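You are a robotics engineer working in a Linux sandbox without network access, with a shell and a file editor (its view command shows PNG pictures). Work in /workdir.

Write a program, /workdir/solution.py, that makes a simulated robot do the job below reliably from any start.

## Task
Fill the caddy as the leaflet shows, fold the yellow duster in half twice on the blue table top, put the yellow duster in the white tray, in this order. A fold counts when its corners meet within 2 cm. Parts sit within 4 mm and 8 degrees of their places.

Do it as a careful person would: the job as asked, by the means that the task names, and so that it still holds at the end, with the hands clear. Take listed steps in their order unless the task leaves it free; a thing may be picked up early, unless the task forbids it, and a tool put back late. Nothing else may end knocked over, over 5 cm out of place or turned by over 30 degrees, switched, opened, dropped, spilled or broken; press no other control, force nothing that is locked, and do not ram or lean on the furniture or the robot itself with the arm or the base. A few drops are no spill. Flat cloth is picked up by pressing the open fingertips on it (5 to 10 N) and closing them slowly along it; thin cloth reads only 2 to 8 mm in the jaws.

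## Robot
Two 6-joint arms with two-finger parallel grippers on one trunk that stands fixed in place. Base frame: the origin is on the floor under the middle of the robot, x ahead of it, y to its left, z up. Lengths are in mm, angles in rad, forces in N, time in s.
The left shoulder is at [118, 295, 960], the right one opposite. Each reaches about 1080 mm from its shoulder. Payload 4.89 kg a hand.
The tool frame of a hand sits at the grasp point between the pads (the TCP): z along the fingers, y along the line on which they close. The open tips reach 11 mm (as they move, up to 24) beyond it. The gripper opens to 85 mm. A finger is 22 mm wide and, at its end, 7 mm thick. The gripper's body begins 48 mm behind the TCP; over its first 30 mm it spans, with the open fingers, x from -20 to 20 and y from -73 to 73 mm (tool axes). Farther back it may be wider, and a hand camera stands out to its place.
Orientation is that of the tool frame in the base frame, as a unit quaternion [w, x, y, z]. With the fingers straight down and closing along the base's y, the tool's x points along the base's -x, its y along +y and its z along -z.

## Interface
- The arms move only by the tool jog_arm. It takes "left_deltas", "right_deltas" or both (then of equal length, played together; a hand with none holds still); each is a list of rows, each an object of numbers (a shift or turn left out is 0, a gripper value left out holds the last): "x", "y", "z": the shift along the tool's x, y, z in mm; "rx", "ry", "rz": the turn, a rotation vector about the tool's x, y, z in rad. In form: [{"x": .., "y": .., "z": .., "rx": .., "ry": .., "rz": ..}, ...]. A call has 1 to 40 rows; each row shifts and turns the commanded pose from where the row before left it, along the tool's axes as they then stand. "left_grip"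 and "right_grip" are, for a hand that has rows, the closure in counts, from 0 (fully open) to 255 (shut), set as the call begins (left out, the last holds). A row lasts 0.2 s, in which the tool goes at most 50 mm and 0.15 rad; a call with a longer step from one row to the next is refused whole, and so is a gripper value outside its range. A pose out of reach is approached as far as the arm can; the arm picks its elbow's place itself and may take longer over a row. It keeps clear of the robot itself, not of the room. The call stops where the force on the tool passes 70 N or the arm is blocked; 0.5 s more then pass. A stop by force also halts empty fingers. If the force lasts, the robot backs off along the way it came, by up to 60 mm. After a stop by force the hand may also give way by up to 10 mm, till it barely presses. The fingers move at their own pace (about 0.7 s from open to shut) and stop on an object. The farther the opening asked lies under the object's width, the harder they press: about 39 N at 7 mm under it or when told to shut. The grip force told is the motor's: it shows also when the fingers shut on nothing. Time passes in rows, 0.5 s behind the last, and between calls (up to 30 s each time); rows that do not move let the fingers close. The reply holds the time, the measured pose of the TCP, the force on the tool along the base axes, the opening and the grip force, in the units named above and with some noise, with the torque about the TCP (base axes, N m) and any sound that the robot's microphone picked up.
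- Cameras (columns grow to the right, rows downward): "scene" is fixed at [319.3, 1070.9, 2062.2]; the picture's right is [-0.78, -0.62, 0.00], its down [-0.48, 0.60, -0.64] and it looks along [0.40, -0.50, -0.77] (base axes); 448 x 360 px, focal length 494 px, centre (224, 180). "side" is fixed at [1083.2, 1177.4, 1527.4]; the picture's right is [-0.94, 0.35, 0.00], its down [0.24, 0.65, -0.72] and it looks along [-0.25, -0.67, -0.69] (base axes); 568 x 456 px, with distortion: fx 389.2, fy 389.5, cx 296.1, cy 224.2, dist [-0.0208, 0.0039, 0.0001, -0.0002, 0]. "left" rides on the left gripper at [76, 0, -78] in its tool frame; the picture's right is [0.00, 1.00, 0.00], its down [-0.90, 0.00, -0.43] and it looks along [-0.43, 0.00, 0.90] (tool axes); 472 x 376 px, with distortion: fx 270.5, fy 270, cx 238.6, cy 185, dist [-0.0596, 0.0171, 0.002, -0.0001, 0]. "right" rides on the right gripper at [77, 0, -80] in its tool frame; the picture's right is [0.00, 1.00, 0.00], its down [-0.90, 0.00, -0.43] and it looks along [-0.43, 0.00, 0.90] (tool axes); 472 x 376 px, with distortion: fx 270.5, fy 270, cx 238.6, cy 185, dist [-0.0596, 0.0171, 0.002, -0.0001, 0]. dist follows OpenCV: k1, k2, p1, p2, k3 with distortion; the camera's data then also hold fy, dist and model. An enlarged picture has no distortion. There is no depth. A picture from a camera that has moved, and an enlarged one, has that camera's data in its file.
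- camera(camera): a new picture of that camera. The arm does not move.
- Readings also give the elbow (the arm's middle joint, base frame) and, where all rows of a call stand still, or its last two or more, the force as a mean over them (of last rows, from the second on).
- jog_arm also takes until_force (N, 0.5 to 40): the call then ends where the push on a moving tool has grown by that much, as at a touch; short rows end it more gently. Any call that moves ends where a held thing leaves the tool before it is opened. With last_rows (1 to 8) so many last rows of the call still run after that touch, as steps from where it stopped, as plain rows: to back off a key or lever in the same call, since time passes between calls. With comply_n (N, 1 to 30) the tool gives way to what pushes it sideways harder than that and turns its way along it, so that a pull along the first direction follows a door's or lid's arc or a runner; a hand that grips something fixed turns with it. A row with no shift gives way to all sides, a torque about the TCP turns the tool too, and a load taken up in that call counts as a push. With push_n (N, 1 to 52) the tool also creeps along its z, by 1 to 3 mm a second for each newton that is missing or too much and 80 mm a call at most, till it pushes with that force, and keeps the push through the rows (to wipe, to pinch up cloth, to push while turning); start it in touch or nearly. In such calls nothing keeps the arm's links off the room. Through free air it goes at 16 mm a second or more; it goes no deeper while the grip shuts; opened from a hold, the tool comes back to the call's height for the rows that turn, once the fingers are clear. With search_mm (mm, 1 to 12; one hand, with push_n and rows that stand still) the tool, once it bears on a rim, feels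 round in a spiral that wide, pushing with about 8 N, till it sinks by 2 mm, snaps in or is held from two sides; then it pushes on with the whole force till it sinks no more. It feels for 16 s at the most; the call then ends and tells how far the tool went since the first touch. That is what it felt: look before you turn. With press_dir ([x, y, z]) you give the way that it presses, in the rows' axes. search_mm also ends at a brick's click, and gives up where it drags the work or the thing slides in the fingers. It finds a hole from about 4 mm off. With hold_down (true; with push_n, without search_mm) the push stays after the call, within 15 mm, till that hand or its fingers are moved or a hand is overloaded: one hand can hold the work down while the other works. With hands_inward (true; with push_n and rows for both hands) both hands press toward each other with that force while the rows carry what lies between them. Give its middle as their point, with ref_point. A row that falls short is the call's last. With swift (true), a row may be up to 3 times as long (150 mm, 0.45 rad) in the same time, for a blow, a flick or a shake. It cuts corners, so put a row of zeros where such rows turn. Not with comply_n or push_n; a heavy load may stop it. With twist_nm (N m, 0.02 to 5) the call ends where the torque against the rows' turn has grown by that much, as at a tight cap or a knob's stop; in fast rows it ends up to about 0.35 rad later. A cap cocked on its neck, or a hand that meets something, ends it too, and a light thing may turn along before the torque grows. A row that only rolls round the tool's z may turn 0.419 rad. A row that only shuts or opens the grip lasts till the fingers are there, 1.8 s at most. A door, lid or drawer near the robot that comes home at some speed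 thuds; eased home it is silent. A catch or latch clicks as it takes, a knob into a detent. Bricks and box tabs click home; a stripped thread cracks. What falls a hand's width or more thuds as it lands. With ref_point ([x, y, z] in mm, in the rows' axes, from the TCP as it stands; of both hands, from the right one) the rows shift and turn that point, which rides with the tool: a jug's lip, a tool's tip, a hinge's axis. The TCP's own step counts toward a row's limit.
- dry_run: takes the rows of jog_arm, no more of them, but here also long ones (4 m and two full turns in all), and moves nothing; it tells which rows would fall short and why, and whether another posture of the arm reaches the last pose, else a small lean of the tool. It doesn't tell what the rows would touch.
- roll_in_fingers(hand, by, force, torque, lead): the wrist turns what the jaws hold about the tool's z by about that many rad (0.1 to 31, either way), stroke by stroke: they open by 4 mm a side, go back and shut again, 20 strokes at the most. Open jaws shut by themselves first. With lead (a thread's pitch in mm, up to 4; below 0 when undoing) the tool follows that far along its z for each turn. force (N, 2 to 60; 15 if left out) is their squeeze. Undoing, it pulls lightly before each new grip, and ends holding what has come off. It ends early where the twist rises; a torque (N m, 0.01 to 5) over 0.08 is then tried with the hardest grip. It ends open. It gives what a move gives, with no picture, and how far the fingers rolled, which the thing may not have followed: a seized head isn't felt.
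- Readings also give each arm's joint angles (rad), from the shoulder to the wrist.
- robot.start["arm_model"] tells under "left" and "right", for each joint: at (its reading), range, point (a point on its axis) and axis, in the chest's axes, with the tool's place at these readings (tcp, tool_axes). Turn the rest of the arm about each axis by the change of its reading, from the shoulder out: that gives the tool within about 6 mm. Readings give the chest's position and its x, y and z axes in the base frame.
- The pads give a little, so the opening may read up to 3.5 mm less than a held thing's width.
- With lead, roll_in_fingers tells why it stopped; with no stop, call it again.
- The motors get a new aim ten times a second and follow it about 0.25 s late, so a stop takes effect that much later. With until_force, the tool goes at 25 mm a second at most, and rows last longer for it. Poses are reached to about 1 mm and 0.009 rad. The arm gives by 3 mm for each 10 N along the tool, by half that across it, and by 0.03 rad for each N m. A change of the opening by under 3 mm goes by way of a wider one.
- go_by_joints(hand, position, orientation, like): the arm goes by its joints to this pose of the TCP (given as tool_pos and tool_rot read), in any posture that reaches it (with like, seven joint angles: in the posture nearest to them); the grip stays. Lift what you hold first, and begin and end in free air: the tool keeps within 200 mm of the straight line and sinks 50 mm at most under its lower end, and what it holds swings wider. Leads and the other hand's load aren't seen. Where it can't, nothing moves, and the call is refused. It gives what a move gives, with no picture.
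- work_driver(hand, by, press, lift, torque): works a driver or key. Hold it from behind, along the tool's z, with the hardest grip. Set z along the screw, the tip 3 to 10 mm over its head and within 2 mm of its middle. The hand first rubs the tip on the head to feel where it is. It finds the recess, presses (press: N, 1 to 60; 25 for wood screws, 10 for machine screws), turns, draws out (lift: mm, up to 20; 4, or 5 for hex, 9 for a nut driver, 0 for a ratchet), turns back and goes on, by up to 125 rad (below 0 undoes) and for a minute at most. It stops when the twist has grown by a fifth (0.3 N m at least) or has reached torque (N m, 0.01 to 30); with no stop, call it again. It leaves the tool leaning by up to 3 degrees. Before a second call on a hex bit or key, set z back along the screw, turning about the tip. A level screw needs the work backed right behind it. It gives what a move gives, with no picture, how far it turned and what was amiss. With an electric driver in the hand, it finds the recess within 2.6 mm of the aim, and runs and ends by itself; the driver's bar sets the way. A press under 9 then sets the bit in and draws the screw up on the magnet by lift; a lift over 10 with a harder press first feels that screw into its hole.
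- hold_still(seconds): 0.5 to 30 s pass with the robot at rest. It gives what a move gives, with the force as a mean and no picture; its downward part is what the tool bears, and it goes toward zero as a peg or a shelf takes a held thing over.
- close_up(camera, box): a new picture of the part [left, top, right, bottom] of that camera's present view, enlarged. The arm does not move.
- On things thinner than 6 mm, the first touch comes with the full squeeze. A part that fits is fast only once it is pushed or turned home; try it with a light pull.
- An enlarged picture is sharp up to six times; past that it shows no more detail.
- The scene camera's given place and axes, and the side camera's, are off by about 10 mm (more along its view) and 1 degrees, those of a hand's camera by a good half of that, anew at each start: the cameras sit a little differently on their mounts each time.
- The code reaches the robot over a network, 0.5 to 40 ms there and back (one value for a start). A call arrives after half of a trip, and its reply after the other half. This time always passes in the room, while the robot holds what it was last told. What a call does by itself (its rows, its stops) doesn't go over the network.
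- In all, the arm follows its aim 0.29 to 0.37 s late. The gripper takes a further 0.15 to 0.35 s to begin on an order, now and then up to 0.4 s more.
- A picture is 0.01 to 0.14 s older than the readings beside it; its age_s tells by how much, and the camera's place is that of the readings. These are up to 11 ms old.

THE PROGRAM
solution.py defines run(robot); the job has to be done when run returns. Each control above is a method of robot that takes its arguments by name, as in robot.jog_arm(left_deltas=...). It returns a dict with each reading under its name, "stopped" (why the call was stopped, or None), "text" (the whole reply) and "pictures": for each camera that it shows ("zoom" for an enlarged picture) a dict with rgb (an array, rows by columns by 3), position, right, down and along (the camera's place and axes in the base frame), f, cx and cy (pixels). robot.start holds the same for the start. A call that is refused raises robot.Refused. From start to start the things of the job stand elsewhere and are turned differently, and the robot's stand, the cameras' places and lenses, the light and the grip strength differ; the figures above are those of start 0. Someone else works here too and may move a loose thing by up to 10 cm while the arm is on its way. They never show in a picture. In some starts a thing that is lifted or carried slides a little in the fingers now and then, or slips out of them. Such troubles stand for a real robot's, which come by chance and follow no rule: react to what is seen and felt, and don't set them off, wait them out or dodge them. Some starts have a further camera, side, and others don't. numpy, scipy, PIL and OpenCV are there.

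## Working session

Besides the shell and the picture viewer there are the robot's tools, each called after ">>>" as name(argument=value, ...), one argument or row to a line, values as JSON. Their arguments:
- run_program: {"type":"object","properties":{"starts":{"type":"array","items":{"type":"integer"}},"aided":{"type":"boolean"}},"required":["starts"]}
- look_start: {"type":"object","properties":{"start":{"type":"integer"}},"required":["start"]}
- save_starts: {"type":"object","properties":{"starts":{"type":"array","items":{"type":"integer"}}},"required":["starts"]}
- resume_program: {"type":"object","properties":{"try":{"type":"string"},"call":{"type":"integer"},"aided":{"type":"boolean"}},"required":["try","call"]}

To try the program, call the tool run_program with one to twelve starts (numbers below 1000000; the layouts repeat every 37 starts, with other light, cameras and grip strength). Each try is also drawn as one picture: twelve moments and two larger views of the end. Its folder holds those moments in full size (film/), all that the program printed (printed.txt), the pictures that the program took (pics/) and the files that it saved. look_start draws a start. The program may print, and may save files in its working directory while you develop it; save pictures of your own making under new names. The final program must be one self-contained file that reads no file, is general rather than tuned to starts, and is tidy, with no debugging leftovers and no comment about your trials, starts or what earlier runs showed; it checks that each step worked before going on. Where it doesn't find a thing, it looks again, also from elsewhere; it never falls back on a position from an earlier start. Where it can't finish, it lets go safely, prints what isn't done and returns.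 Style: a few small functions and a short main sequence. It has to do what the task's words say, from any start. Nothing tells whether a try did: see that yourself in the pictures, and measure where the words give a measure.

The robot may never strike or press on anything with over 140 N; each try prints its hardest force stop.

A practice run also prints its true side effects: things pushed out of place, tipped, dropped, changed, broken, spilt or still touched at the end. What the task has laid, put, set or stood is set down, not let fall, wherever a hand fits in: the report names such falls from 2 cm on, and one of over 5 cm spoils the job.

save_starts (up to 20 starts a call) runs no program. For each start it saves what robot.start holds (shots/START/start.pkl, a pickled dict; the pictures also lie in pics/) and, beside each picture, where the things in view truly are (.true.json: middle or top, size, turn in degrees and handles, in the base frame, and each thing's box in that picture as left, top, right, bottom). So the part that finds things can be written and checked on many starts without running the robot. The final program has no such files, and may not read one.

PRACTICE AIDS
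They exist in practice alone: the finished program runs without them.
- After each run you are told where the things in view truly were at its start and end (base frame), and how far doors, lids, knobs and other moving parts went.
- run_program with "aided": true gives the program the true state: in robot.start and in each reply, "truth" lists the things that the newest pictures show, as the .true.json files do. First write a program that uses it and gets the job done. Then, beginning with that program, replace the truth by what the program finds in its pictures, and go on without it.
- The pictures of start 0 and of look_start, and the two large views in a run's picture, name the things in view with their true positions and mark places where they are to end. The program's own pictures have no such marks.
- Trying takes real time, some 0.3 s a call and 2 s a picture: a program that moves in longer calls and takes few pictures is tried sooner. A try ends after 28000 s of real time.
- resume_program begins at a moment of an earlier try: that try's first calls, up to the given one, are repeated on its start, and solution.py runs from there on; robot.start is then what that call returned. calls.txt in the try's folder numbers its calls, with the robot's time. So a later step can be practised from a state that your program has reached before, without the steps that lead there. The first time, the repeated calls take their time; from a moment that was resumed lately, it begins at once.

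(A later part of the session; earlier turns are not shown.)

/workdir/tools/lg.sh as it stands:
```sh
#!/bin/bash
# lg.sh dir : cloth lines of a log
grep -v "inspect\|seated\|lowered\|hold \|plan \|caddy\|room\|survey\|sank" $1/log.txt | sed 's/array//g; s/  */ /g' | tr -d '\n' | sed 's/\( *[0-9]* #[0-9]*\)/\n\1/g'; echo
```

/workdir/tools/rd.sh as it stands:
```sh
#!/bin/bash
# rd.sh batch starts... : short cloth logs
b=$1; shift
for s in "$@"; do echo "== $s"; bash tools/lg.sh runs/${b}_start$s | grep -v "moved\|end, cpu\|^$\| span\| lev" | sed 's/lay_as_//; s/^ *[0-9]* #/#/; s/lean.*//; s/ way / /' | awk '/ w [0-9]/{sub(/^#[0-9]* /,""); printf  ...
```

```bash
cd /workdir; bash tools/rd.sh 038 7 10 34 20 22 17 6 18 12 | grep -v "slide\| pat_c\| sheet\| triangle\|rag 5. \[-1[01]" | cut -c1-130
```

```text
== 7
#45 variant 0 (70, 70) tray_turned
#52 SEE 0.24 [167. 216.] rag 51 [-97,-28,1 -54,-97,23 -222,-54,1 -206,39,1]
#75 SEE 0.48 [230. 433.] rag 159 TRI [-279,103,1 -270,-197,17 -258,110,5 33,103,10]
#99 SEE 0.68 [280. 313.] rag 31 [26,106,5 50,-157,41 -210,-49,1 -240,92,13] [267 266 284 145]
#107 weak 5.6/5
#108 weak 6.2/0 w 3.2/33 2.5/32
#125 SEE 0.89 [301. 335.] rag 13 [66,100,10 -258,98,1 -277,-178,1 48,-172,9] [272 324 276 325]
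#133 weak 7.0/9
#134 weak 8.0/1 w 4.0/26 9.4/32
#151 SEE 0.86 [293. 332.] rag 13 [40,142,3 36,-175,3 -228,-159,1 -188,159,1] [229 317 264 320]
#159 weak 2.6/8
#160 weak 7.3/0 w 2.0/32 2.6/25
#176 SEE 1.00 [332. 337.] rag 6 F0 [-283,132,1 -280,-199,10 37,-200,15 37,119,8] [320 331 317 319]
#203 SEE 1.01 [332. 337.] rag 4 F0 [-283,133,1 -282,-200,7 46,-203,10 40,121,8] [323 333 328 323]
#204 fold lr [-120,107 -118,-178] [-125,110 -125,-182] 
#214 weak 2.5/7
#215 weak 7.7/0 w 2.5/23 3.8/13
#218 pinched [-255,133,1 -253,-199,4 18,-204,9 11,122,8] tips [-119,107,9 -118,-178,10]
#220 hanging [-345,130,56 -355,-200,55 -340,-205,54 -334,117,60] GAPS 15 17 tips [-359,108,189 -362,-184,190]
#223 laid [-257,134,6 -260,-196,9 -264,-202,1 -262,131,1] GAPS 7 11 tips [-125,111,14 -126,-181,13]
#233 SEE 0.49 [165. 336.] rag 7 [-256,134,6 -260,-196,8 -264,-202,1 -261,131,1] GAPS 7 10
#234 fold lr [-237,-33 -127,-35] [-125,21 -125,-93] 
#244 weak 5.3/7
#245 weak 6.6/0 w 4.4/32 3.2/30
#248 pinched [-236,97,7 -259,-147,4 -259,-167,1 -235,103,1] GAPS 8 19 tips [-230,-30,16 -119,-44,11]
#250 hanging [-353,21,60 -374,34,63 -368,39,49 -367,33,56] SPREAD 25 tips [-361,20,194 -360,-89,193]
#253 laid [-255,25,1 -253,35,12 -267,35,12 -261,30,8] SPREAD 18 tips [-125,21,17 -124,-92,17]
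#263 SEE 0.25 [166. 174.] rag 11 F2 [-254,25,1 -253,35,13 -266,34,12 -261,30,8] SPREAD 18
#266 tray [-104,-400,22] corners in it [[-411, -187], [-421, -187], [-418, -200], [-414, -194]]
#267 tray_turned l [-173,-42] [-85,-186] 
#282 SEE 0.26 [169. 174.] rag 13 F2 [-5,-119,1 4,-122,12 5,-109,13 -1,-113,8] SPREAD 18
#283 tray_turned l [-91,-253] [-109,-452] 
#293 !! the fingers took [1.8] mm of the duster
#303 SEE 0.25 [168. 173.] rag 8 F2 [-5,-120,1 1,-129,10 5,-112,14 -1,-117,10] SPREAD 18
#306 tray [-104,-402,22] corners in it [[72, 289], [80, 281], [82, 298], [76, 293]]
#307 tray_turned l [-86,-188] [-84,-187] 
#322 SEE 0.25 [168. 173.] rag 8 F2 [-4,-119,1 2,-128,10 5,-112,14 -1,-116,10] SPREAD 17
#323 tray_turned l [-92,-251] [-109,-453]  w 3.4/32
#330 pinched [-3,-124,1 -1,-137,9 4,-119,15 -2,-123,11] SPREAD 19 tips [-91,-249,10]
#332 at rim [0,-224,1 1,-242,8 7,-225,9 3,-222,8] SPREAD 20 tips [-96,-308,79]
#334 laid [-8,-330,5 -7,-355,14 -2,-337,10 -9,-330,14] SPREAD 26 tips [-108,-452,19]
#344 SEE 0.26 [170. 175.] rag 7 F2 [-8,-330,5 -7,-354,14 -2,-336,10 -9,-330,14] SPREAD 25
#347 tray [-101,-402,22] corners in it [[86, 80], [89, 56], [93, 74], [85, 80]]
== 10
#52 variant 5 (52, 56) tray_trailer
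#67 weak 2.9/5
#68 weak 7.6/0 w 2.1/14 2.5/20
#84 SEE 0.48 [237. 427.] rag 151 TRI [-274,110,1 -247,-198,26 -257,121,4 45,93,0]
#93 weak 3.9/6
#94 weak 6.5/0 w 3.1/18 2.3/19
#110 SEE 0.46 [228. 426.] rag 153 TRI [29,101,5 41,-189,3 82,110,6 -229,136,24]
#119 weak 2.6/8
#120 weak 7.3/0 w 2.0/15 2.4/19
#137 SEE 0.48 [229. 427.] rag 150 TRI [27,110,2 16,-184,5 16,129,1 -290,103,25]
#162 SEE 0.47 [222. 434.] rag 149 TRI [17,105,0 36,-175,4 2,126,1 -300,77,27]
#171 weak 4.9/2
#172 weak 7.5/0 w 2.4/15 3.3/19
#189 SEE 0.47 [211. 431.] rag 131 TRI [26,81,8 42,-173,4 15,96,1 -286,98,17]
#214 SEE 0.44 [214. 423.] rag 144 TRI [90,83,0 53,-172,3 76,61,0 -209,153,11]
#239 SEE 0.86 [308. 328.] rag 13 [29,108,5 -238,114,0 -229,-213,0 40,-164,21] [273 267 327 274]
#262 SEE 1.00 [332. 336.] rag 16 [-291,97,0 26,119,15 76,-199,10 -238,-219,20] [321 318 322 315]
#289 SEE 1.01 [333. 337.] rag 7 F0 [-291,97,0 33,125,11 79,-199,6 -248,-231,11] [331 325 327 329]
#290 fold lr [33,-36 -249,-69] [-125,106 -125,-186] 
#298 weak 3.8/3
#299 weak 6.0/0 w 10.6/19 2.3/19
#302 pinched [-292,66,0 34,102,11 72,-181,6 -256,-202,10] tips [35,-36,10 -249,-70,9]
#304 hanging [-346,-200,54 -373,112,56 -336,116,34 -337,-209,57] GAPS 13 43 tips [-360,105,188 -359,-186,190]
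#307 laid [-259,-212,1 -258,109,15 -278,117,0 -258,-215,0] GAPS 3 26 tips [-127,105,12 -124,-187,17]
#317 SEE 0.51 [167. 337.] rag 4 F1 [-259,-212,1 -259,110,16 -279,118,0 -258,-215,0] GAPS 3 26
#318 fold lr [-125,-45 -243,-49] [-125,21 -125,-101] 
#326 weak 4.2/4 4.3/5
#327 weak 7.6/0 6.4/0 w 4.2/18 3.6/19
#330 pinched [-254,-187,0 -258,81,15 -276,88,0 -251,-193,0] GAPS 6 24 tips [-123,-44,13 -243,-50,12]
#332 hanging [-354,-112,50 -377,-110,56 -352,-121,48 -363,-83,26] SPREAD 45 tips [-360,21,195 -360,-99,192]
#335 laid [-254,-120,0 -252,-117,17 -260,-128,1 -281,-96,9] SPREAD 39 tips [-123,20,18 -125,-102,16]
#345 SEE 0.27 [176. 185.] rag 25 [-255,-120,0 -252,-117,17 -260,-128,1 -281,-96,10] SPREAD 39
#348 tray [-49,-409,22] corners in it [[-313, -168], [-316, -165], [-306, -174], [-340, -191]]
#349 tray_trailer l [-113,-40] [-42,-461]  w 10.3/19
#356 pinched [-250,-120,1 -243,-116,17 -252,-128,2 -275,-96,12] SPREAD 40 tips [-113,-40,10]
#358 at rim [-152,-220,1 -148,-226,16 -160,-219,1 -131,-192,13] SPREAD 41 tips [-62,-316,76]
#360 laid [-121,-320,7 -116,-335,22 -127,-322,7 -97,-313,31] SPREAD 39 tips [-42,-460,21]
#370 SEE 0.27 [178. 180.] rag 14 [-121,-320,7 -116,-335,22 -127,-321,6 -97,-313,31] SPREAD 39
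#373 tray [78,-574,22] corners in it [[-278, -164], [-262, -161], [-278, -170], [-282, -139]]
== 34
#52 variant 1 (52, 56) tray_corner
#82 SEE 0.50 [322. 327.] rag 222 TRI [-259,98,1 -256,-208,1 -281,122,1 38,87,14]
#91 weak 2.5/10
#92 weak 6.9/0 w 3.0/24 2.3/20
#109 SEE 0.89 [312. 333.] rag 15 [-268,106,1 -242,-229,1 31,-197,5 24,115,10] [292 336 275 312]
#132 SEE 1.02 [335. 335.] rag 7 F0 [41,128,14 34,-202,14 -287,-204,1 -281,129,1] [322 330 321 333]
#159 SEE 1.02 [335. 338.] rag 4 F0 [48,129,9 38,-205,16 -287,-204,1 -283,130,1] [331 334 325 334]
#160 fold lr [22,-39 -264,-39] [-125,107 -125,-187] 
#168 weak 3.0/4 2.8/9
#169 weak 6.0/0 7.3/0 w 2.5/24 2.4/18
#172 pinched [52,99,8 40,-177,16 -288,-176,1 -277,113,1] tips [24,-39,12 -263,-39,12]
#174 hanging [-360,123,47 -327,115,52 -358,-203,49 -362,-188,36] GAPS 20 34 tips [-362,105,190 -360,-187,188]
#177 laid [-264,127,11 -265,129,1 -258,-207,2 -269,-197,1] GAPS 10 14 tips [-125,107,10 -125,-186,14]
#187 SEE 0.49 [165. 337.] rag 7 [-261,125,11 -263,126,1 -259,-211,2 -271,-201,1] GAPS 10 15
#188 fold lr [-130,-44 -242,-42] [-125,18 -125,-98]  w 3.4/25 4.1/24
#198 pinched [-258,99,10 -259,100,1 -264,-178,1 -274,-170,1] GAPS 9 12 tips [-131,-45,15 -242,-41,14]
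#200 hanging [-376,-113,53 -350,-113,51 -347,-113,50 -349,-115,58] SPREAD 29 tips [-361,18,194 -361,-97,191]
#203 laid [-262,-118,15 -265,-119,4 -264,-114,2 -253,-119,3] SPREAD 15 tips [-124,18,18 -126,-99,15]
#213 SEE 0.25 [166. 168.] rag 7 F2 [-263,-118,14 -266,-119,4 -265,-113,2 -254,-119,4] SPREAD 13
#216 tray [-72,-440,22] corners in it [[-345, -146], [-344, -149], [-350, -147], [-342, -137]]
#217 tray_corner l [-245,-99] [-121,-504] 
#227 !! the fingers took [2.3] mm of the duster
#237 SEE 0.25 [166. 168.] rag 8 F2 [-261,-115,10 -259,-111,3 -259,-107,3 -253,-117,3] SPREAD 11
#240 tray [-76,-440,22] corners in it [[-140, 347], [-138, 351], [-137, 355], [-133, 344]]
#241 tray_corner l [-248,-101] [-124,-504] 
#246 weak 5.2/5
#247 weak 6.9/1 w 4.3/25
#250 pinched [-248,-103,32 -249,-101,23 -252,-97,25 -243,-107,21] SPREAD 14 tips [-245,-101,11]
#253 at rim [-18,-348,137 -16,-349,128 -20,-345,127 -9,-354,130] SPREAD 14 tips [-9,-352,118]
#255 laid [-133,-497,40 -132,-499,31 -137,-496,31 -125,-504,34] SPREAD 14 tips [-126,-505,22]
#265 SEE 0.27 [174. 176.] rag 10 [-158,-534,11 -153,-531,5 -153,-526,5 -140,-534,6] SPREAD 18
#268 tray [-72,-440,22] corners in it [[-97, -82], [-92, -80], [-91, -75], [-79, -84]]
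== 20
#45 variant 3 (52, 56) tray_turned
#75 SEE 0.49 [233. 435.] rag 156 TRI [-274,121,1 -259,-179,22 -255,135,4 48,120,1]
#109 SEE 0.79 [296. 335.] rag 46 [65,122,15 48,-137,26 -251,-140,1 -253,118,19] [318 260 300 259]
#143 SEE 0.75 [288. 326.] rag 36 [-242,172,10 -17,165,1 -4,-148,1 -245,-103,19] [275 225 313 246]
#151 stop: stopped in row 1 (right hand): the held thing left the tool; the commanded pose is now the measured one
#151 !! a move stopped in row 1 (right hand): the held thing left the tool; the commanded pose is now the measured one
#157 put_down l [-196,156] [38,137] 
#169 SEE 0.41 [151. 409.] rag 86 [26,175,20 -20,47,1 -166,-177,1 -91,19,1]
#193 SEE 0.52 [216. 461.] rag 149 TRI [37,158,7 -239,138,1 -281,-185,3 -266,94,18]
#202 weak 2.8/4
#203 weak 7.5/0 w 2.4/25 2.7/38
#229 SEE 0.86 [289. 340.] rag 15 [-240,145,1 -244,-105,7 81,-114,14 82,124,1] [323 250 325 238]
#263 SEE 0.88 [305. 335.] rag 10 [-252,-200,1 -11,-175,6 3,151,19 -272,124,1] [325 242 327 277]
#296 SEE 1.02 [335. 337.] rag 7 F0 [34,-183,20 -291,-182,5 -287,149,2 29,141,14] [324 325 331 316]
#323 SEE 1.02 [335. 342.] rag 6 F0 [40,-186,15 -289,-183,5 -288,149,1 32,139,12] [325 329 332 320]
#324 fold lr [17,-23 -268,-18] [-125,127 -125,-167] 
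#334 weak 2.7/8
#335 weak 7.1/0 w 2.5/29 3.0/16
#338 pinched [37,-162,15 -293,-154,5 -296,119,1 25,121,12] tips [17,-24,11 -267,-18,9]
#340 hanging [-327,143,54 -347,-182,51 -344,-190,50 -357,122,41] GAPS 8 38 tips [-360,124,190 -360,-165,190]
#343 laid [-259,152,1 -260,-183,1 -266,-192,2 -270,126,12] GAPS 10 30 tips [-124,126,13 -127,-168,12]
#353 SEE 0.52 [170. 343.] rag 20 [-258,156,1 -260,-179,1 -264,-188,2 -271,129,12] GAPS 9 31
#354 fold lr [-129,-18 -249,-18] [-125,42 -125,-82]  w 3.2/38 9.7/36
#365 pinched [-249,138,1 -248,-161,1 -255,-166,1 -264,111,13] GAPS 8 33 tips [-131,-17,14 -249,-17,12]
#367 hanging [-355,-33,12 -342,-15,16 -355,-75,40 -370,-96,65] GAPS 22 35 tips [-358,42,193 -360,-81,193]
#370 laid [-304,-37,1 -302,-17,3 -271,-81,4 -248,-99,12] GAPS 20 30 tips [-126,42,15 -125,-83,17]
#380 SEE 0.31 [204. 208.] rag 54 [-304,-37,1 -302,-17,3 -272,-81,5 -248,-99,12] GAPS 20 30
#383 tray [-65,-329,22] corners in it [[-354, 132], [-363, 150], [-304, 110], [-275, 106]]
#384 tray_turned l [-195,-10] [44,-144] 
#399 SEE 0.31 [199. 204.] rag 55 [40,-25,1 59,-32,3 -11,-43,5 -32,-62,12] GAPS 20 29
#399 !! the hands cannot get to the duster
#409 SEE 0.31 [199. 204.] rag 53 [40,-25,1 59,-32,3 -11,-43,5 -32,-62,12] GAPS 20 29
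#412 tray [-65,-330,22] corners in it [[-63, 316], [-43, 319], [-98, 274], [-106, 247]]
#412 !! the hands cannot get to the duster
#422 SEE 0.31 [199. 203.] rag 54 [40,-25,1 59,-32,3 -11,-43,5 -32,-62,12] GAPS 20 29
#425 tray [-66,-331,22] corners in it [[-64, 317], [-44, 321], [-99, 276], [-107, 249]]
#425 !! the hands cannot get to the duster
== 22
#52 variant 4 (70, 70) tray_corner
#82 SEE 0.49 [235. 431.] rag 153 TRI [-277,119,3 -268,-185,20 -260,120,6 43,105,3]
#116 SEE 0.81 [276. 339.] rag 39 [68,104,19 63,-137,6 -270,-93,2 -248,115,17] [316 241 336 210]
#151 SEE 1.03 [335. 344.] rag 7 F0 [30,132,10 -300,138,2 -312,-194,2 21,-191,10] [323 330 332 333]
#178 SEE 1.03 [336. 344.] rag 6 F0 [32,131,10 -299,139,2 -312,-194,2 22,-194,9] [325 331 333 334]
#179 fold lr [4,-34 -285,-24] [-125,121 -125,-177] 
#189 weak 5.2/3
#190 weak 6.1/0 w 2.3/20 3.8/20
#193 pinched [34,99,10 -298,114,2 -310,-164,2 26,-164,9] tips [3,-35,13 -285,-24,11]
#195 hanging [-354,139,52 -358,-192,50 -348,-192,52 -328,139,68] GAPS 10 30 tips [-359,119,191 -359,-175,189]
#198 laid [-262,138,12 -261,-192,4 -261,-204,3 -283,127,2] GAPS 12 25 tips [-125,122,13 -126,-175,14]
#208 SEE 0.51 [176. 342.] rag 15 [-262,138,12 -261,-192,4 -261,-205,3 -283,128,2] GAPS 13 25
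#209 fold lr [-133,-23 -250,-28] [-125,33 -125,-89] 
#219 weak 6.6/7
#220 weak 7.7/0 w 3.9/17 5.0/20
#223 pinched [-263,107,13 -264,-155,4 -264,-168,3 -285,95,2] GAPS 13 27 tips [-130,-21,14 -250,-29,14]
#225 hanging [-369,-93,53 -348,-105,64 -354,-103,47 -357,-118,69] SPREAD 32 tips [-358,32,194 -361,-89,192]
#228 laid [-264,-92,13 -243,-109,2 -261,-107,2 -250,-114,4] SPREAD 29 tips [-125,33,16 -127,-88,18]
#238 SEE 0.26 [171. 177.] rag 16 [-265,-92,14 -244,-110,2 -261,-108,2 -251,-115,4] SPREAD 30
#241 tray [-68,-366,22] corners in it [[-283, -184], [-264, -164], [-267, -181], [-259, -171]]
#242 tray_corner l [-245,-97] [-14,-307]  w 3.8/20
#249 pinched [-254,-93,41 -255,-119,5 -249,-95,12 -240,-104,13] SPREAD 44 tips [-245,-97,13]
#252 at rim [-149,-440,147 -286,-467,4 -137,-451,123 -146,-444,117] GAPS 12 29 tips [-142,-448,120]
#254 laid [-25,-297,47 -255,-424,8 -9,-309,26 -17,-302,19] GAPS 12 29 tips [-13,-306,22]
#264 SEE 0.31 [177. 305.] rag 50 [5,-279,28 -255,-424,8 20,-289,8 -1,-291,9] GAPS 21 23
#267 tray [-67,-366,22] corners in it [[-84, 76], [50, -190], [-73, 91], [-72, 70]]
== 17
#56 stop: stopped in row 3 (right hand): the held thing left the tool; the commanded pose is now the measured one
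#58 variant 2 (52, 56) tray_trailer
#88 SEE 0.48 [232. 442.] rag 154 TRI [-258,-193,3 46,-184,17 -274,-165,6 -266,129,1]
#121 SEE 0.79 [314. 317.] rag 14 [26,-179,26 -279,-121,1 -247,139,1 4,139,9] [319 312 261 251]
#154 SEE 1.01 [333. 334.] rag 9 F0 [-273,-187,4 52,-191,15 68,129,15 -259,137,4] [323 325 320 327]
#181 SEE 1.02 [335. 335.] rag 6 F0 [-273,-188,4 60,-195,10 72,134,5 -259,141,5] [330 333 329 331]
#182 fold rl [41,-31 -243,-21] [-125,-186 -125,106] 
#190 weak 3.8/5
#191 weak 7.6/0 w 3.3/30 2.9/12
#194 pinched [-275,-160,3 60,-168,10 72,103,8 -262,115,5] tips [42,-32,12 -243,-21,9]
#196 hanging [-356,129,48 -369,-199,52 -329,-200,54 -349,127,51] GAPS 7 40 tips [-359,-186,190 -359,107,189]
#199 laid [-265,127,7 -260,-205,13 -263,-206,1 -257,129,1] GAPS 10 12 tips [-124,-187,11 -126,105,12]
#209 SEE 0.48 [166. 337.] rag 5 [-264,128,6 -259,-204,13 -263,-205,1 -256,129,1] GAPS 9 12
#210 fold rl [-131,-41 -241,-40] [-145,-97 -145,17] 
#220 weak 5.4/6
#221 weak 7.5/0 w 3.3/37 3.6/31
#224 pinched [-260,101,5 -257,-178,13 -260,-180,1 -252,105,1] GAPS 10 12 tips [-132,-42,15 -240,-40,13]
#226 hanging [-351,40,52 -381,36,56 -354,26,49 -354,19,35] SPREAD 38 tips [-360,-96,193 -361,17,193]
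#229 laid [-263,53,1 -276,45,16 -274,45,3 -285,35,3] SPREAD 28 tips [-145,-97,16 -146,15,16]
#239 SEE 0.25 [167. 174.] rag 11 F2 [-264,52,1 -276,45,17 -275,45,3 -286,35,3] SPREAD 28
#242 tray [-142,-378,22] corners in it [[-441, -77], [-434, -90], [-435, -89], [-426, -102]]
#242 F1 leads
#243 tray_trailer r [-204,-102] [-136,-430] 
#253 !! the fingers took [2.9] mm of the duster
#263 SEE 0.25 [167. 173.] rag 16 [-264,52,1 -276,36,17 -276,40,4 -287,32,3] SPREAD 30
#266 tray [-141,-378,22] corners in it [[-440, -78], [-426, -91], [-430, -91], [-423, -102]]
#266 F1 leads
#267 tray_trailer r [-203,-102] [-136,-430]  w 3.4/37
#274 pinched [-263,42,1 -274,23,17 -276,29,5 -286,21,3] SPREAD 31 tips [-203,-102,15]
#276 at rim [-229,-179,1 -237,-200,16 -240,-195,5 -249,-205,3] SPREAD 32 tips [-150,-284,77]
#278 laid [-211,-279,5 -223,-315,22 -225,-310,7 -232,-315,7] SPREAD 42 tips [-135,-431,17]
#288 SEE 0.27 [172. 192.] rag 26 [-211,-280,5 -223,-316,22 -225,-311,7 -231,-316,7] SPREAD 41
#291 tray [-141,-378,22] corners in it [[-105, -59], [-70, -74], [-75, -76], [-71, -83]]
== 6
#52 variant 3 (70, 70) tray_turned
#83 SEE 0.48 [239. 451.] rag 157 TRI [-259,-189,1 48,-184,16 -281,-182,1 -262,139,9]
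#92 weak 4.7/4
#93 weak 7.5/0 w 2.4/19 7.6/24
#119 SEE 0.98 [331. 336.] rag 7 F0 [-296,136,1 -319,-185,-4 9,-213,15 30,115,14] [327 323 330 329]
#146 SEE 0.99 [329. 338.] rag 7 F0 [-296,136,1 -319,-185,-4 14,-214,8 32,117,6] [329 323 334 332]
#147 fold rl [0,-49 -283,-28] [-163,-190 -163,102] 
#155 weak 3.6/3 2.5/6
#156 weak 6.8/0 7.7/0 w 2.5/21 2.5/17
#159 pinched [-301,110,2 -317,-159,-2 16,-184,9 33,86,8] tips [0,-49,11 -283,-28,12]
#161 hanging [-348,123,50 -352,118,49 -373,-212,50 -334,-210,53] GAPS 6 39 tips [-360,-189,189 -359,102,189]
#164 laid [-280,127,1 -291,122,1 -300,-213,7 -302,-209,1] GAPS 7 11 tips [-162,-192,14 -163,102,12]
#174 SEE 0.50 [167. 336.] rag 7 F1 [-282,126,1 -292,121,1 -299,-212,7 -302,-209,1] GAPS 7 11
#175 fold rl [-156,-50 -274,-45] [-163,-105 -163,17]  w 4.3/25 4.3/24
#187 pinched [-287,92,1 -295,80,2 -302,-181,5 -303,-179,1] GAPS 4 15 tips [-154,-51,14 -274,-45,14]
#189 hanging [-348,41,49 -342,47,62 -380,39,54 -350,35,49] SPREAD 39 tips [-360,-106,192 -361,15,191]
#192 laid [-291,50,1 -277,54,1 -295,44,13 -294,44,3] SPREAD 24 tips [-163,-106,15 -164,16,15]
#202 SEE 0.26 [170. 174.] rag 9 F2 [-296,48,1 -282,54,1 -299,42,13 -298,43,2] SPREAD 23
#205 tray [-104,-389,22] corners in it [[-400, 260], [-392, 272], [-400, 254], [-399, 255]]
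#206 tray_turned r [-217,-38] [14,-209] 
#221 SEE 0.26 [170. 173.] rag 9 F2 [131,-185,1 127,-199,1 127,-179,14 127,-180,2] SPREAD 24
#222 tray_turned r [-19,-263] [-132,-432]  w 3.4/24
#229 pinched [130,-184,1 127,-199,1 122,-188,16 126,-180,2] SPREAD 19 tips [-17,-262,13]
#231 at rim [77,-265,1 74,-279,1 74,-276,12 74,-260,2] SPREAD 19 tips [-53,-311,76]
#233 laid [19,-349,6 16,-363,5 13,-371,18 15,-346,7] SPREAD 27 tips [-132,-431,17]
#243 SEE 0.26 [169. 177.] rag 9 [19,-349,6 16,-363,5 14,-370,19 14,-345,7] SPREAD 28
#246 tray [-104,-389,22] corners in it [[101, -80], [88, -86], [80, -88], [101, -74]]
== 18
#52 variant 4 (52, 56) tray_corner
#82 SEE 0.48 [227. 430.] rag 158 TRI [-256,-198,2 41,-193,16 -263,-186,5 -240,96,2]
#115 SEE 0.76 [290. 334.] rag 17 [34,-166,15 -291,-117,2 -229,18,2 21,128,2] [294 328 148 273]
#148 SEE 1.02 [335. 336.] rag 5 F0 [27,-200,13 35,133,15 -291,137,2 -297,-191,2] [324 334 326 329]
#175 SEE 1.02 [335. 337.] rag 3 F0 [31,-200,11 41,134,12 -291,139,2 -298,-193,2] [330 335 332 332]
#176 fold rl [15,-35 -271,-27] [-125,-187 -125,107] 
#184 weak 3.0/3
#185 weak 6.6/0 w 9.6/18 2.2/20
#188 pinched [31,-176,11 36,114,12 -296,112,2 -299,-165,2] tips [15,-37,11 -271,-26,10]
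#190 hanging [-362,-207,60 -328,-192,37 -345,135,53 -349,120,46] GAPS 16 43 tips [-359,-186,191 -360,107,188]
#193 laid [-258,-205,7 -280,-191,2 -240,142,2 -246,129,3] GAPS 13 26 tips [-127,-187,11 -124,107,12]
#203 SEE 0.51 [173. 344.] rag 18 [-256,-206,9 -280,-193,2 -240,140,2 -246,126,3] GAPS 15 27
#204 dry run says no
#205 dry run says no
#206 dry run says no
#207 dry run says no
#207 !! the hands cannot get to the duster
#217 SEE 0.51 [172. 344.] rag 16 [-256,-206,9 -280,-193,2 -240,140,2 -246,126,3] GAPS 15 27
#218 dry run says no
#219 dry run says no
#220 dry run says no
#221 dry run says no
#221 !! the hands cannot get to the duster
#231 SEE 0.51 [171. 344.] rag 17 [-256,-206,9 -280,-193,2 -240,140,2 -246,126,3] GAPS 15 27
#232 dry run says no
#233 dry run says no
#234 dry run says no
#235 dry run says no
#235 !! the hands cannot get to the duster
#245 SEE 0.51 [171. 344.] rag 16 [-256,-206,9 -280,-193,2 -240,140,2 -246,126,3] GAPS 15 27
#246 dry run says no
#247 dry run says no
#248 dry run says no
#249 dry run says no
#249 !! the hands cannot get to the duster
== 12
#52 variant 0 (52, 56) tray_turned
#82 SEE 0.47 [230. 429.] rag 156 TRI [-258,-186,2 39,-175,21 -267,-172,3 -254,123,13]
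#115 SEE 0.70 [273. 331.] rag 14 [53,-134,12 -275,-110,2 -216,5,1 39,123,22] [258 329 129 282]
#148 SEE 1.03 [334. 338.] rag 10 F0 [18,-191,13 20,144,16 -304,148,1 -299,-171,12] [317 334 324 320]
#175 SEE 1.03 [335. 339.] rag 7 F0 [20,-191,11 29,145,10 -303,149,1 -303,-178,8] [324 336 332 327]
#176 fold rl [4,-24 -286,-15] [-125,-181 -125,117]  w 9.2/20 10.1/20
#186 pinched [27,-165,10 26,125,12 -307,126,1 -300,-162,8] tips [3,-24,10 -286,-16,10]
#188 hanging [-366,-212,61 -337,-189,38 -355,140,55 -365,110,36] GAPS 37 42 tips [-360,-181,193 -359,116,189]
#191 laid [-255,-212,6 -275,-189,1 -244,145,1 -267,116,9] GAPS 30 38 tips [-125,-183,15 -127,116,11]
#201 SEE 0.52 [173. 352.] rag 26 [-253,-210,6 -274,-187,1 -244,145,1 -268,116,9] GAPS 31 38
#202 fold rl [-124,-34 -243,-33] [-145,-93 -145,29] 
#212 weak 7.1/6
#213 weak 7.2/5 w 5.7/15 9.2/21
#216 pinched [-259,-176,11 -267,-170,1 -235,125,1 -260,97,9] GAPS 14 37 tips [-125,-33,15 -242,-34,12]
#218 hanging [-368,32,39 -350,-32,3 -337,-49,5 -339,29,57] GAPS 21 33 tips [-359,-93,194 -360,28,193]
#221 laid [-298,31,6 -331,-36,-16 -326,-51,-14 -281,32,1] GAPS 15 17 tips [-147,-93,18 -145,32,14]
#231 SEE 0.30 [194. 196.] rag 30 [-298,31,5 -331,-36,-16 -326,-51,-14 -281,32,1] GAPS 15 17
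#234 tray [-53,-335,22] corners in it [[-394, -197], [-332, -238], [-316, -235], [-393, -180]]
#235 tray_turned r [-218,-54] [-80,-121] 
#250 SEE 0.30 [195. 210.] rag 62 [9,-47,6 -54,-3,1 -70,-8,1 8,-64,1] GAPS 16 17
#250 !! the hands cannot get to the duster
#260 SEE 0.30 [195. 210.] rag 62 [9,-47,6 -54,-3,1 -70,-8,1 8,-64,1] GAPS 16 17
#263 tray [-53,-335,22] corners in it [[-277, 98], [-330, 41], [-326, 25], [-260, 96]]
#264 tray_turned r [-78,-118] [-80,-122] 
#279 SEE 0.30 [194. 208.] rag 60 [6,-51,6 -58,-8,1 -73,-13,1 6,-69,1] GAPS 15 18
#279 !! the hands cannot get to the duster
#289 SEE 0.30 [194. 208.] rag 63 [6,-51,6 -58,-8,1 -73,-13,1 6,-69,1] GAPS 15 18
#292 tray [-53,-334,22] corners in it [[95, 273], [36, 324], [21, 321], [92, 256]]
#293 tray_turned r [-81,-122] [-80,-121] 
#308 SEE 0.30 [194. 209.] rag 62 [6,-51,6 -58,-8,1 -73,-13,1 6,-68,1] GAPS 15 17
#308 !! the hands cannot get to the duster
#318 SEE 0.30 [194. 209.] rag 62 [6,-51,6 -58,-8,1 -73,-13,1 6,-68,1] GAPS 15 17
#321 tray [-53,-335,22] corners in it [[95, 274], [36, 325], [21, 322], [92, 257]]
#322 tray_turned r [-80,-122] [-80,-121] 
#337 SEE 0.30 [194. 208.] rag 62 [6,-51,6 -57,-7,1 -73,-13,1 6,-68,1] GAPS 16 17
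#337 !! the hands cannot get to the duster
```

```bash
cd /workdir; bash tools/rd.sh 038 15 28 4 | grep -v "slide\| pat_c\|rag 5. \[-1[01]" | cut -c1-140; grep -h -A1 "weak" runs/038_start*/log.txt | wc -l;  grep -h " w " runs/038_start*/log.txt | wc -l
```

```text
== 15
#52 variant 2 (70, 70) tray_trailer
#60 triangle lr [-221,16 -73,-97] [24,107 -262,-179]  w 2.5/34 1.6/34
#82 SEE 0.48 [311. 318.] rag 212 TRI [-278,107,2 -260,-188,26 -259,107,4 42,104,7]
#83 sheet lr [-274,78 -255,-180] [60,94 60,-166]  w 2.3/12 2.3/34
#106 SEE 0.80 [273. 341.] rag 19 [55,88,25 82,-149,2 -252,-133,1 -239,102,8] [295 240 334 235]
#107 sheet lr [52,79 -229,98] [60,105 60,-177] 
#109 !! a move fell short
#118 SEE 0.80 [273. 342.] rag 19 [55,88,25 82,-149,2 -252,-133,1 -239,102,8] [295 240 334 235]
#119 sheet lr [51,79 -229,98] [60,105 60,-177] 
#121 !! a move fell short
#130 SEE 0.80 [272. 342.] rag 19 [55,88,25 82,-149,2 -252,-133,1 -239,102,8] [295 240 334 235]
#131 sheet lr [51,79 -228,98] [60,105 60,-177] 
#133 !! a move fell short
#142 SEE 0.80 [272. 342.] rag 20 [55,88,25 82,-149,2 -252,-133,1 -239,102,8] [295 240 334 235]
#143 sheet lr [52,79 -230,98] [60,105 60,-177] 
#145 !! a move fell short
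== 28
#52 variant 1 (70, 70) tray_corner
#60 triangle rl [-72,-98 -221,15] [24,-183 -262,103]  w 1.6/38 1.9/38
#82 SEE 0.48 [302. 322.] rag 208 TRI [-258,-197,1 42,-185,14 -270,-185,3 -244,97,1]
#83 sheet rl [31,-179 -228,-194] [-65,-170 -65,90]  w 1.5/38 2.9/39
#116 SEE 0.45 [295. 319.] rag 206 [9,102,25 39,-190,2 70,131,5 -201,58,19]
#117 triangle rl [30,-179 -213,86] [24,-183 -262,103]  w 1.8/39 2.7/38
#139 SEE 0.31 [164. 423.] rag 100 [-149,-42,1 31,-193,13 -196,-131,1 -251,73,12]
#140 triangle rl [34,-192 -259,81] [24,-183 -262,103]  w 1.6/39 3.8/38
#162 SEE 0.31 [165. 422.] rag 104 [-197,-58,1 13,-189,3 -214,-111,1 -251,96,13]
#163 triangle rl [3,-185 -265,106] [24,-183 -262,103]  w 2.0/38 3.7/38
#185 SEE 0.31 [169. 425.] rag 113 [-200,-127,1 22,-190,1 -228,-117,1 -252,89,12]
#186 triangle rl [10,-188 -267,97] [24,-183 -262,103]  w 2.0/37 3.4/38
#208 SEE 0.32 [169. 424.] rag 111 [-197,-126,1 24,-180,1 -229,-112,1 -256,91,17]
#209 triangle rl [20,-177 -271,97] [24,-183 -262,103]  w 1.6/38 3.6/37
#231 SEE 0.33 [178. 420.] rag 123 [-200,-133,1 27,-180,1 -243,-113,1 -247,92,15]
#232 triangle rl [23,-179 -259,95] [24,-183 -262,103]  w 1.4/38 4.0/39
#254 SEE 0.44 [218. 414.] rag 149 TRI [-211,-159,1 5,-193,1 -258,-148,1 -209,126,8]
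== 4
#42 stop: stopped in row 3 (right hand): the held thing left the tool; the commanded pose is now the measured one
#58 variant 5 (70, 70) tray_trailer
#66 triangle rl [-73,-97 -222,16] [24,-179 -262,107]  w 2.0/23 1.9/24
#88 SEE 0.48 [303. 327.] rag 213 TRI [-253,-191,1 51,-180,1 -282,-180,2 -240,99,1]
#89 sheet rl [-239,-188 -266,85] [-80,-188 -80,116] 
#96 weak 5.0/3
#97 weak 7.1/0 w 1.8/17 3.5/24
#123 SEE 0.40 [282. 290.] rag 194 [12,-163,19 -253,-132,1 -9,-150,6 42,123,7]
#124 triangle rl [16,-155 -237,-129] [24,-179 -262,107]  w 4.2/23 1.8/23
#136 !! a move fell short
#142 put_down r [-27,-183] [38,-193] 
#154 SEE 0.20 [131. 236.] rag 70 [40,-180,52 -92,-47,23 44,-161,40 11,-91,1]
#154 !! the hands cannot get to the duster
#164 SEE 0.20 [131. 236.] rag 70 [40,-180,52 -92,-47,23 44,-161,40 11,-91,1]
#164 !! the hands cannot get to the duster
#174 SEE 0.20 [131. 236.] rag 70 [40,-180,52 -92,-47,23 44,-161,40 11,-91,1]
#174 !! the hands cannot get to the duster
99
73
```

```bash
cd /workdir
cat tools/pics.py | head -40
```

```text
"""pics.py cols scale start:call ... : pictures of the given calls of the newest try at each start"""
import sys; sys.path.insert(0,'/workdir/tools')
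from replay import *
F=[];L=[];C={}
for a in sys.argv[3:]:
    n,c=a.split(':'); d=trydir(int(n)) if '_' not in n else '/workdir/runs/'+n.replace('_','_start')
    R=C.setdefault(d,None) or records(d); C[d]=R
    lo,hi=(list(map(int,c.split('-')))*2)[:2]
    ks=[k for k in range(lo,min(hi+1,len(R))) if R[k][2].get('pictures')] or [max(k for k in range(lo+1) if R[k][2].get('pictures'))]
    for k in ks:
        for p in R[k][2]['pictures'].values(): F.append(p['file']); L.append(f'{n}:{k}')
mosaic(F,int(sys.argv[1]),'/workdir/view/a.png',float(sys.argv[2]),L)
```

```bash
cd /workdir; python3 tools/pics.py 4 0.8 038_10:302 038_10:304 038_10:307 038_10:317 038_12:186 038_12:188 038_12:191 038_12:201 038_20:338 038_20:340 038_20:343 038_20:353 038_17:194 038_17:196 038_17:199 038_17:209
```

```text
(no output)
```

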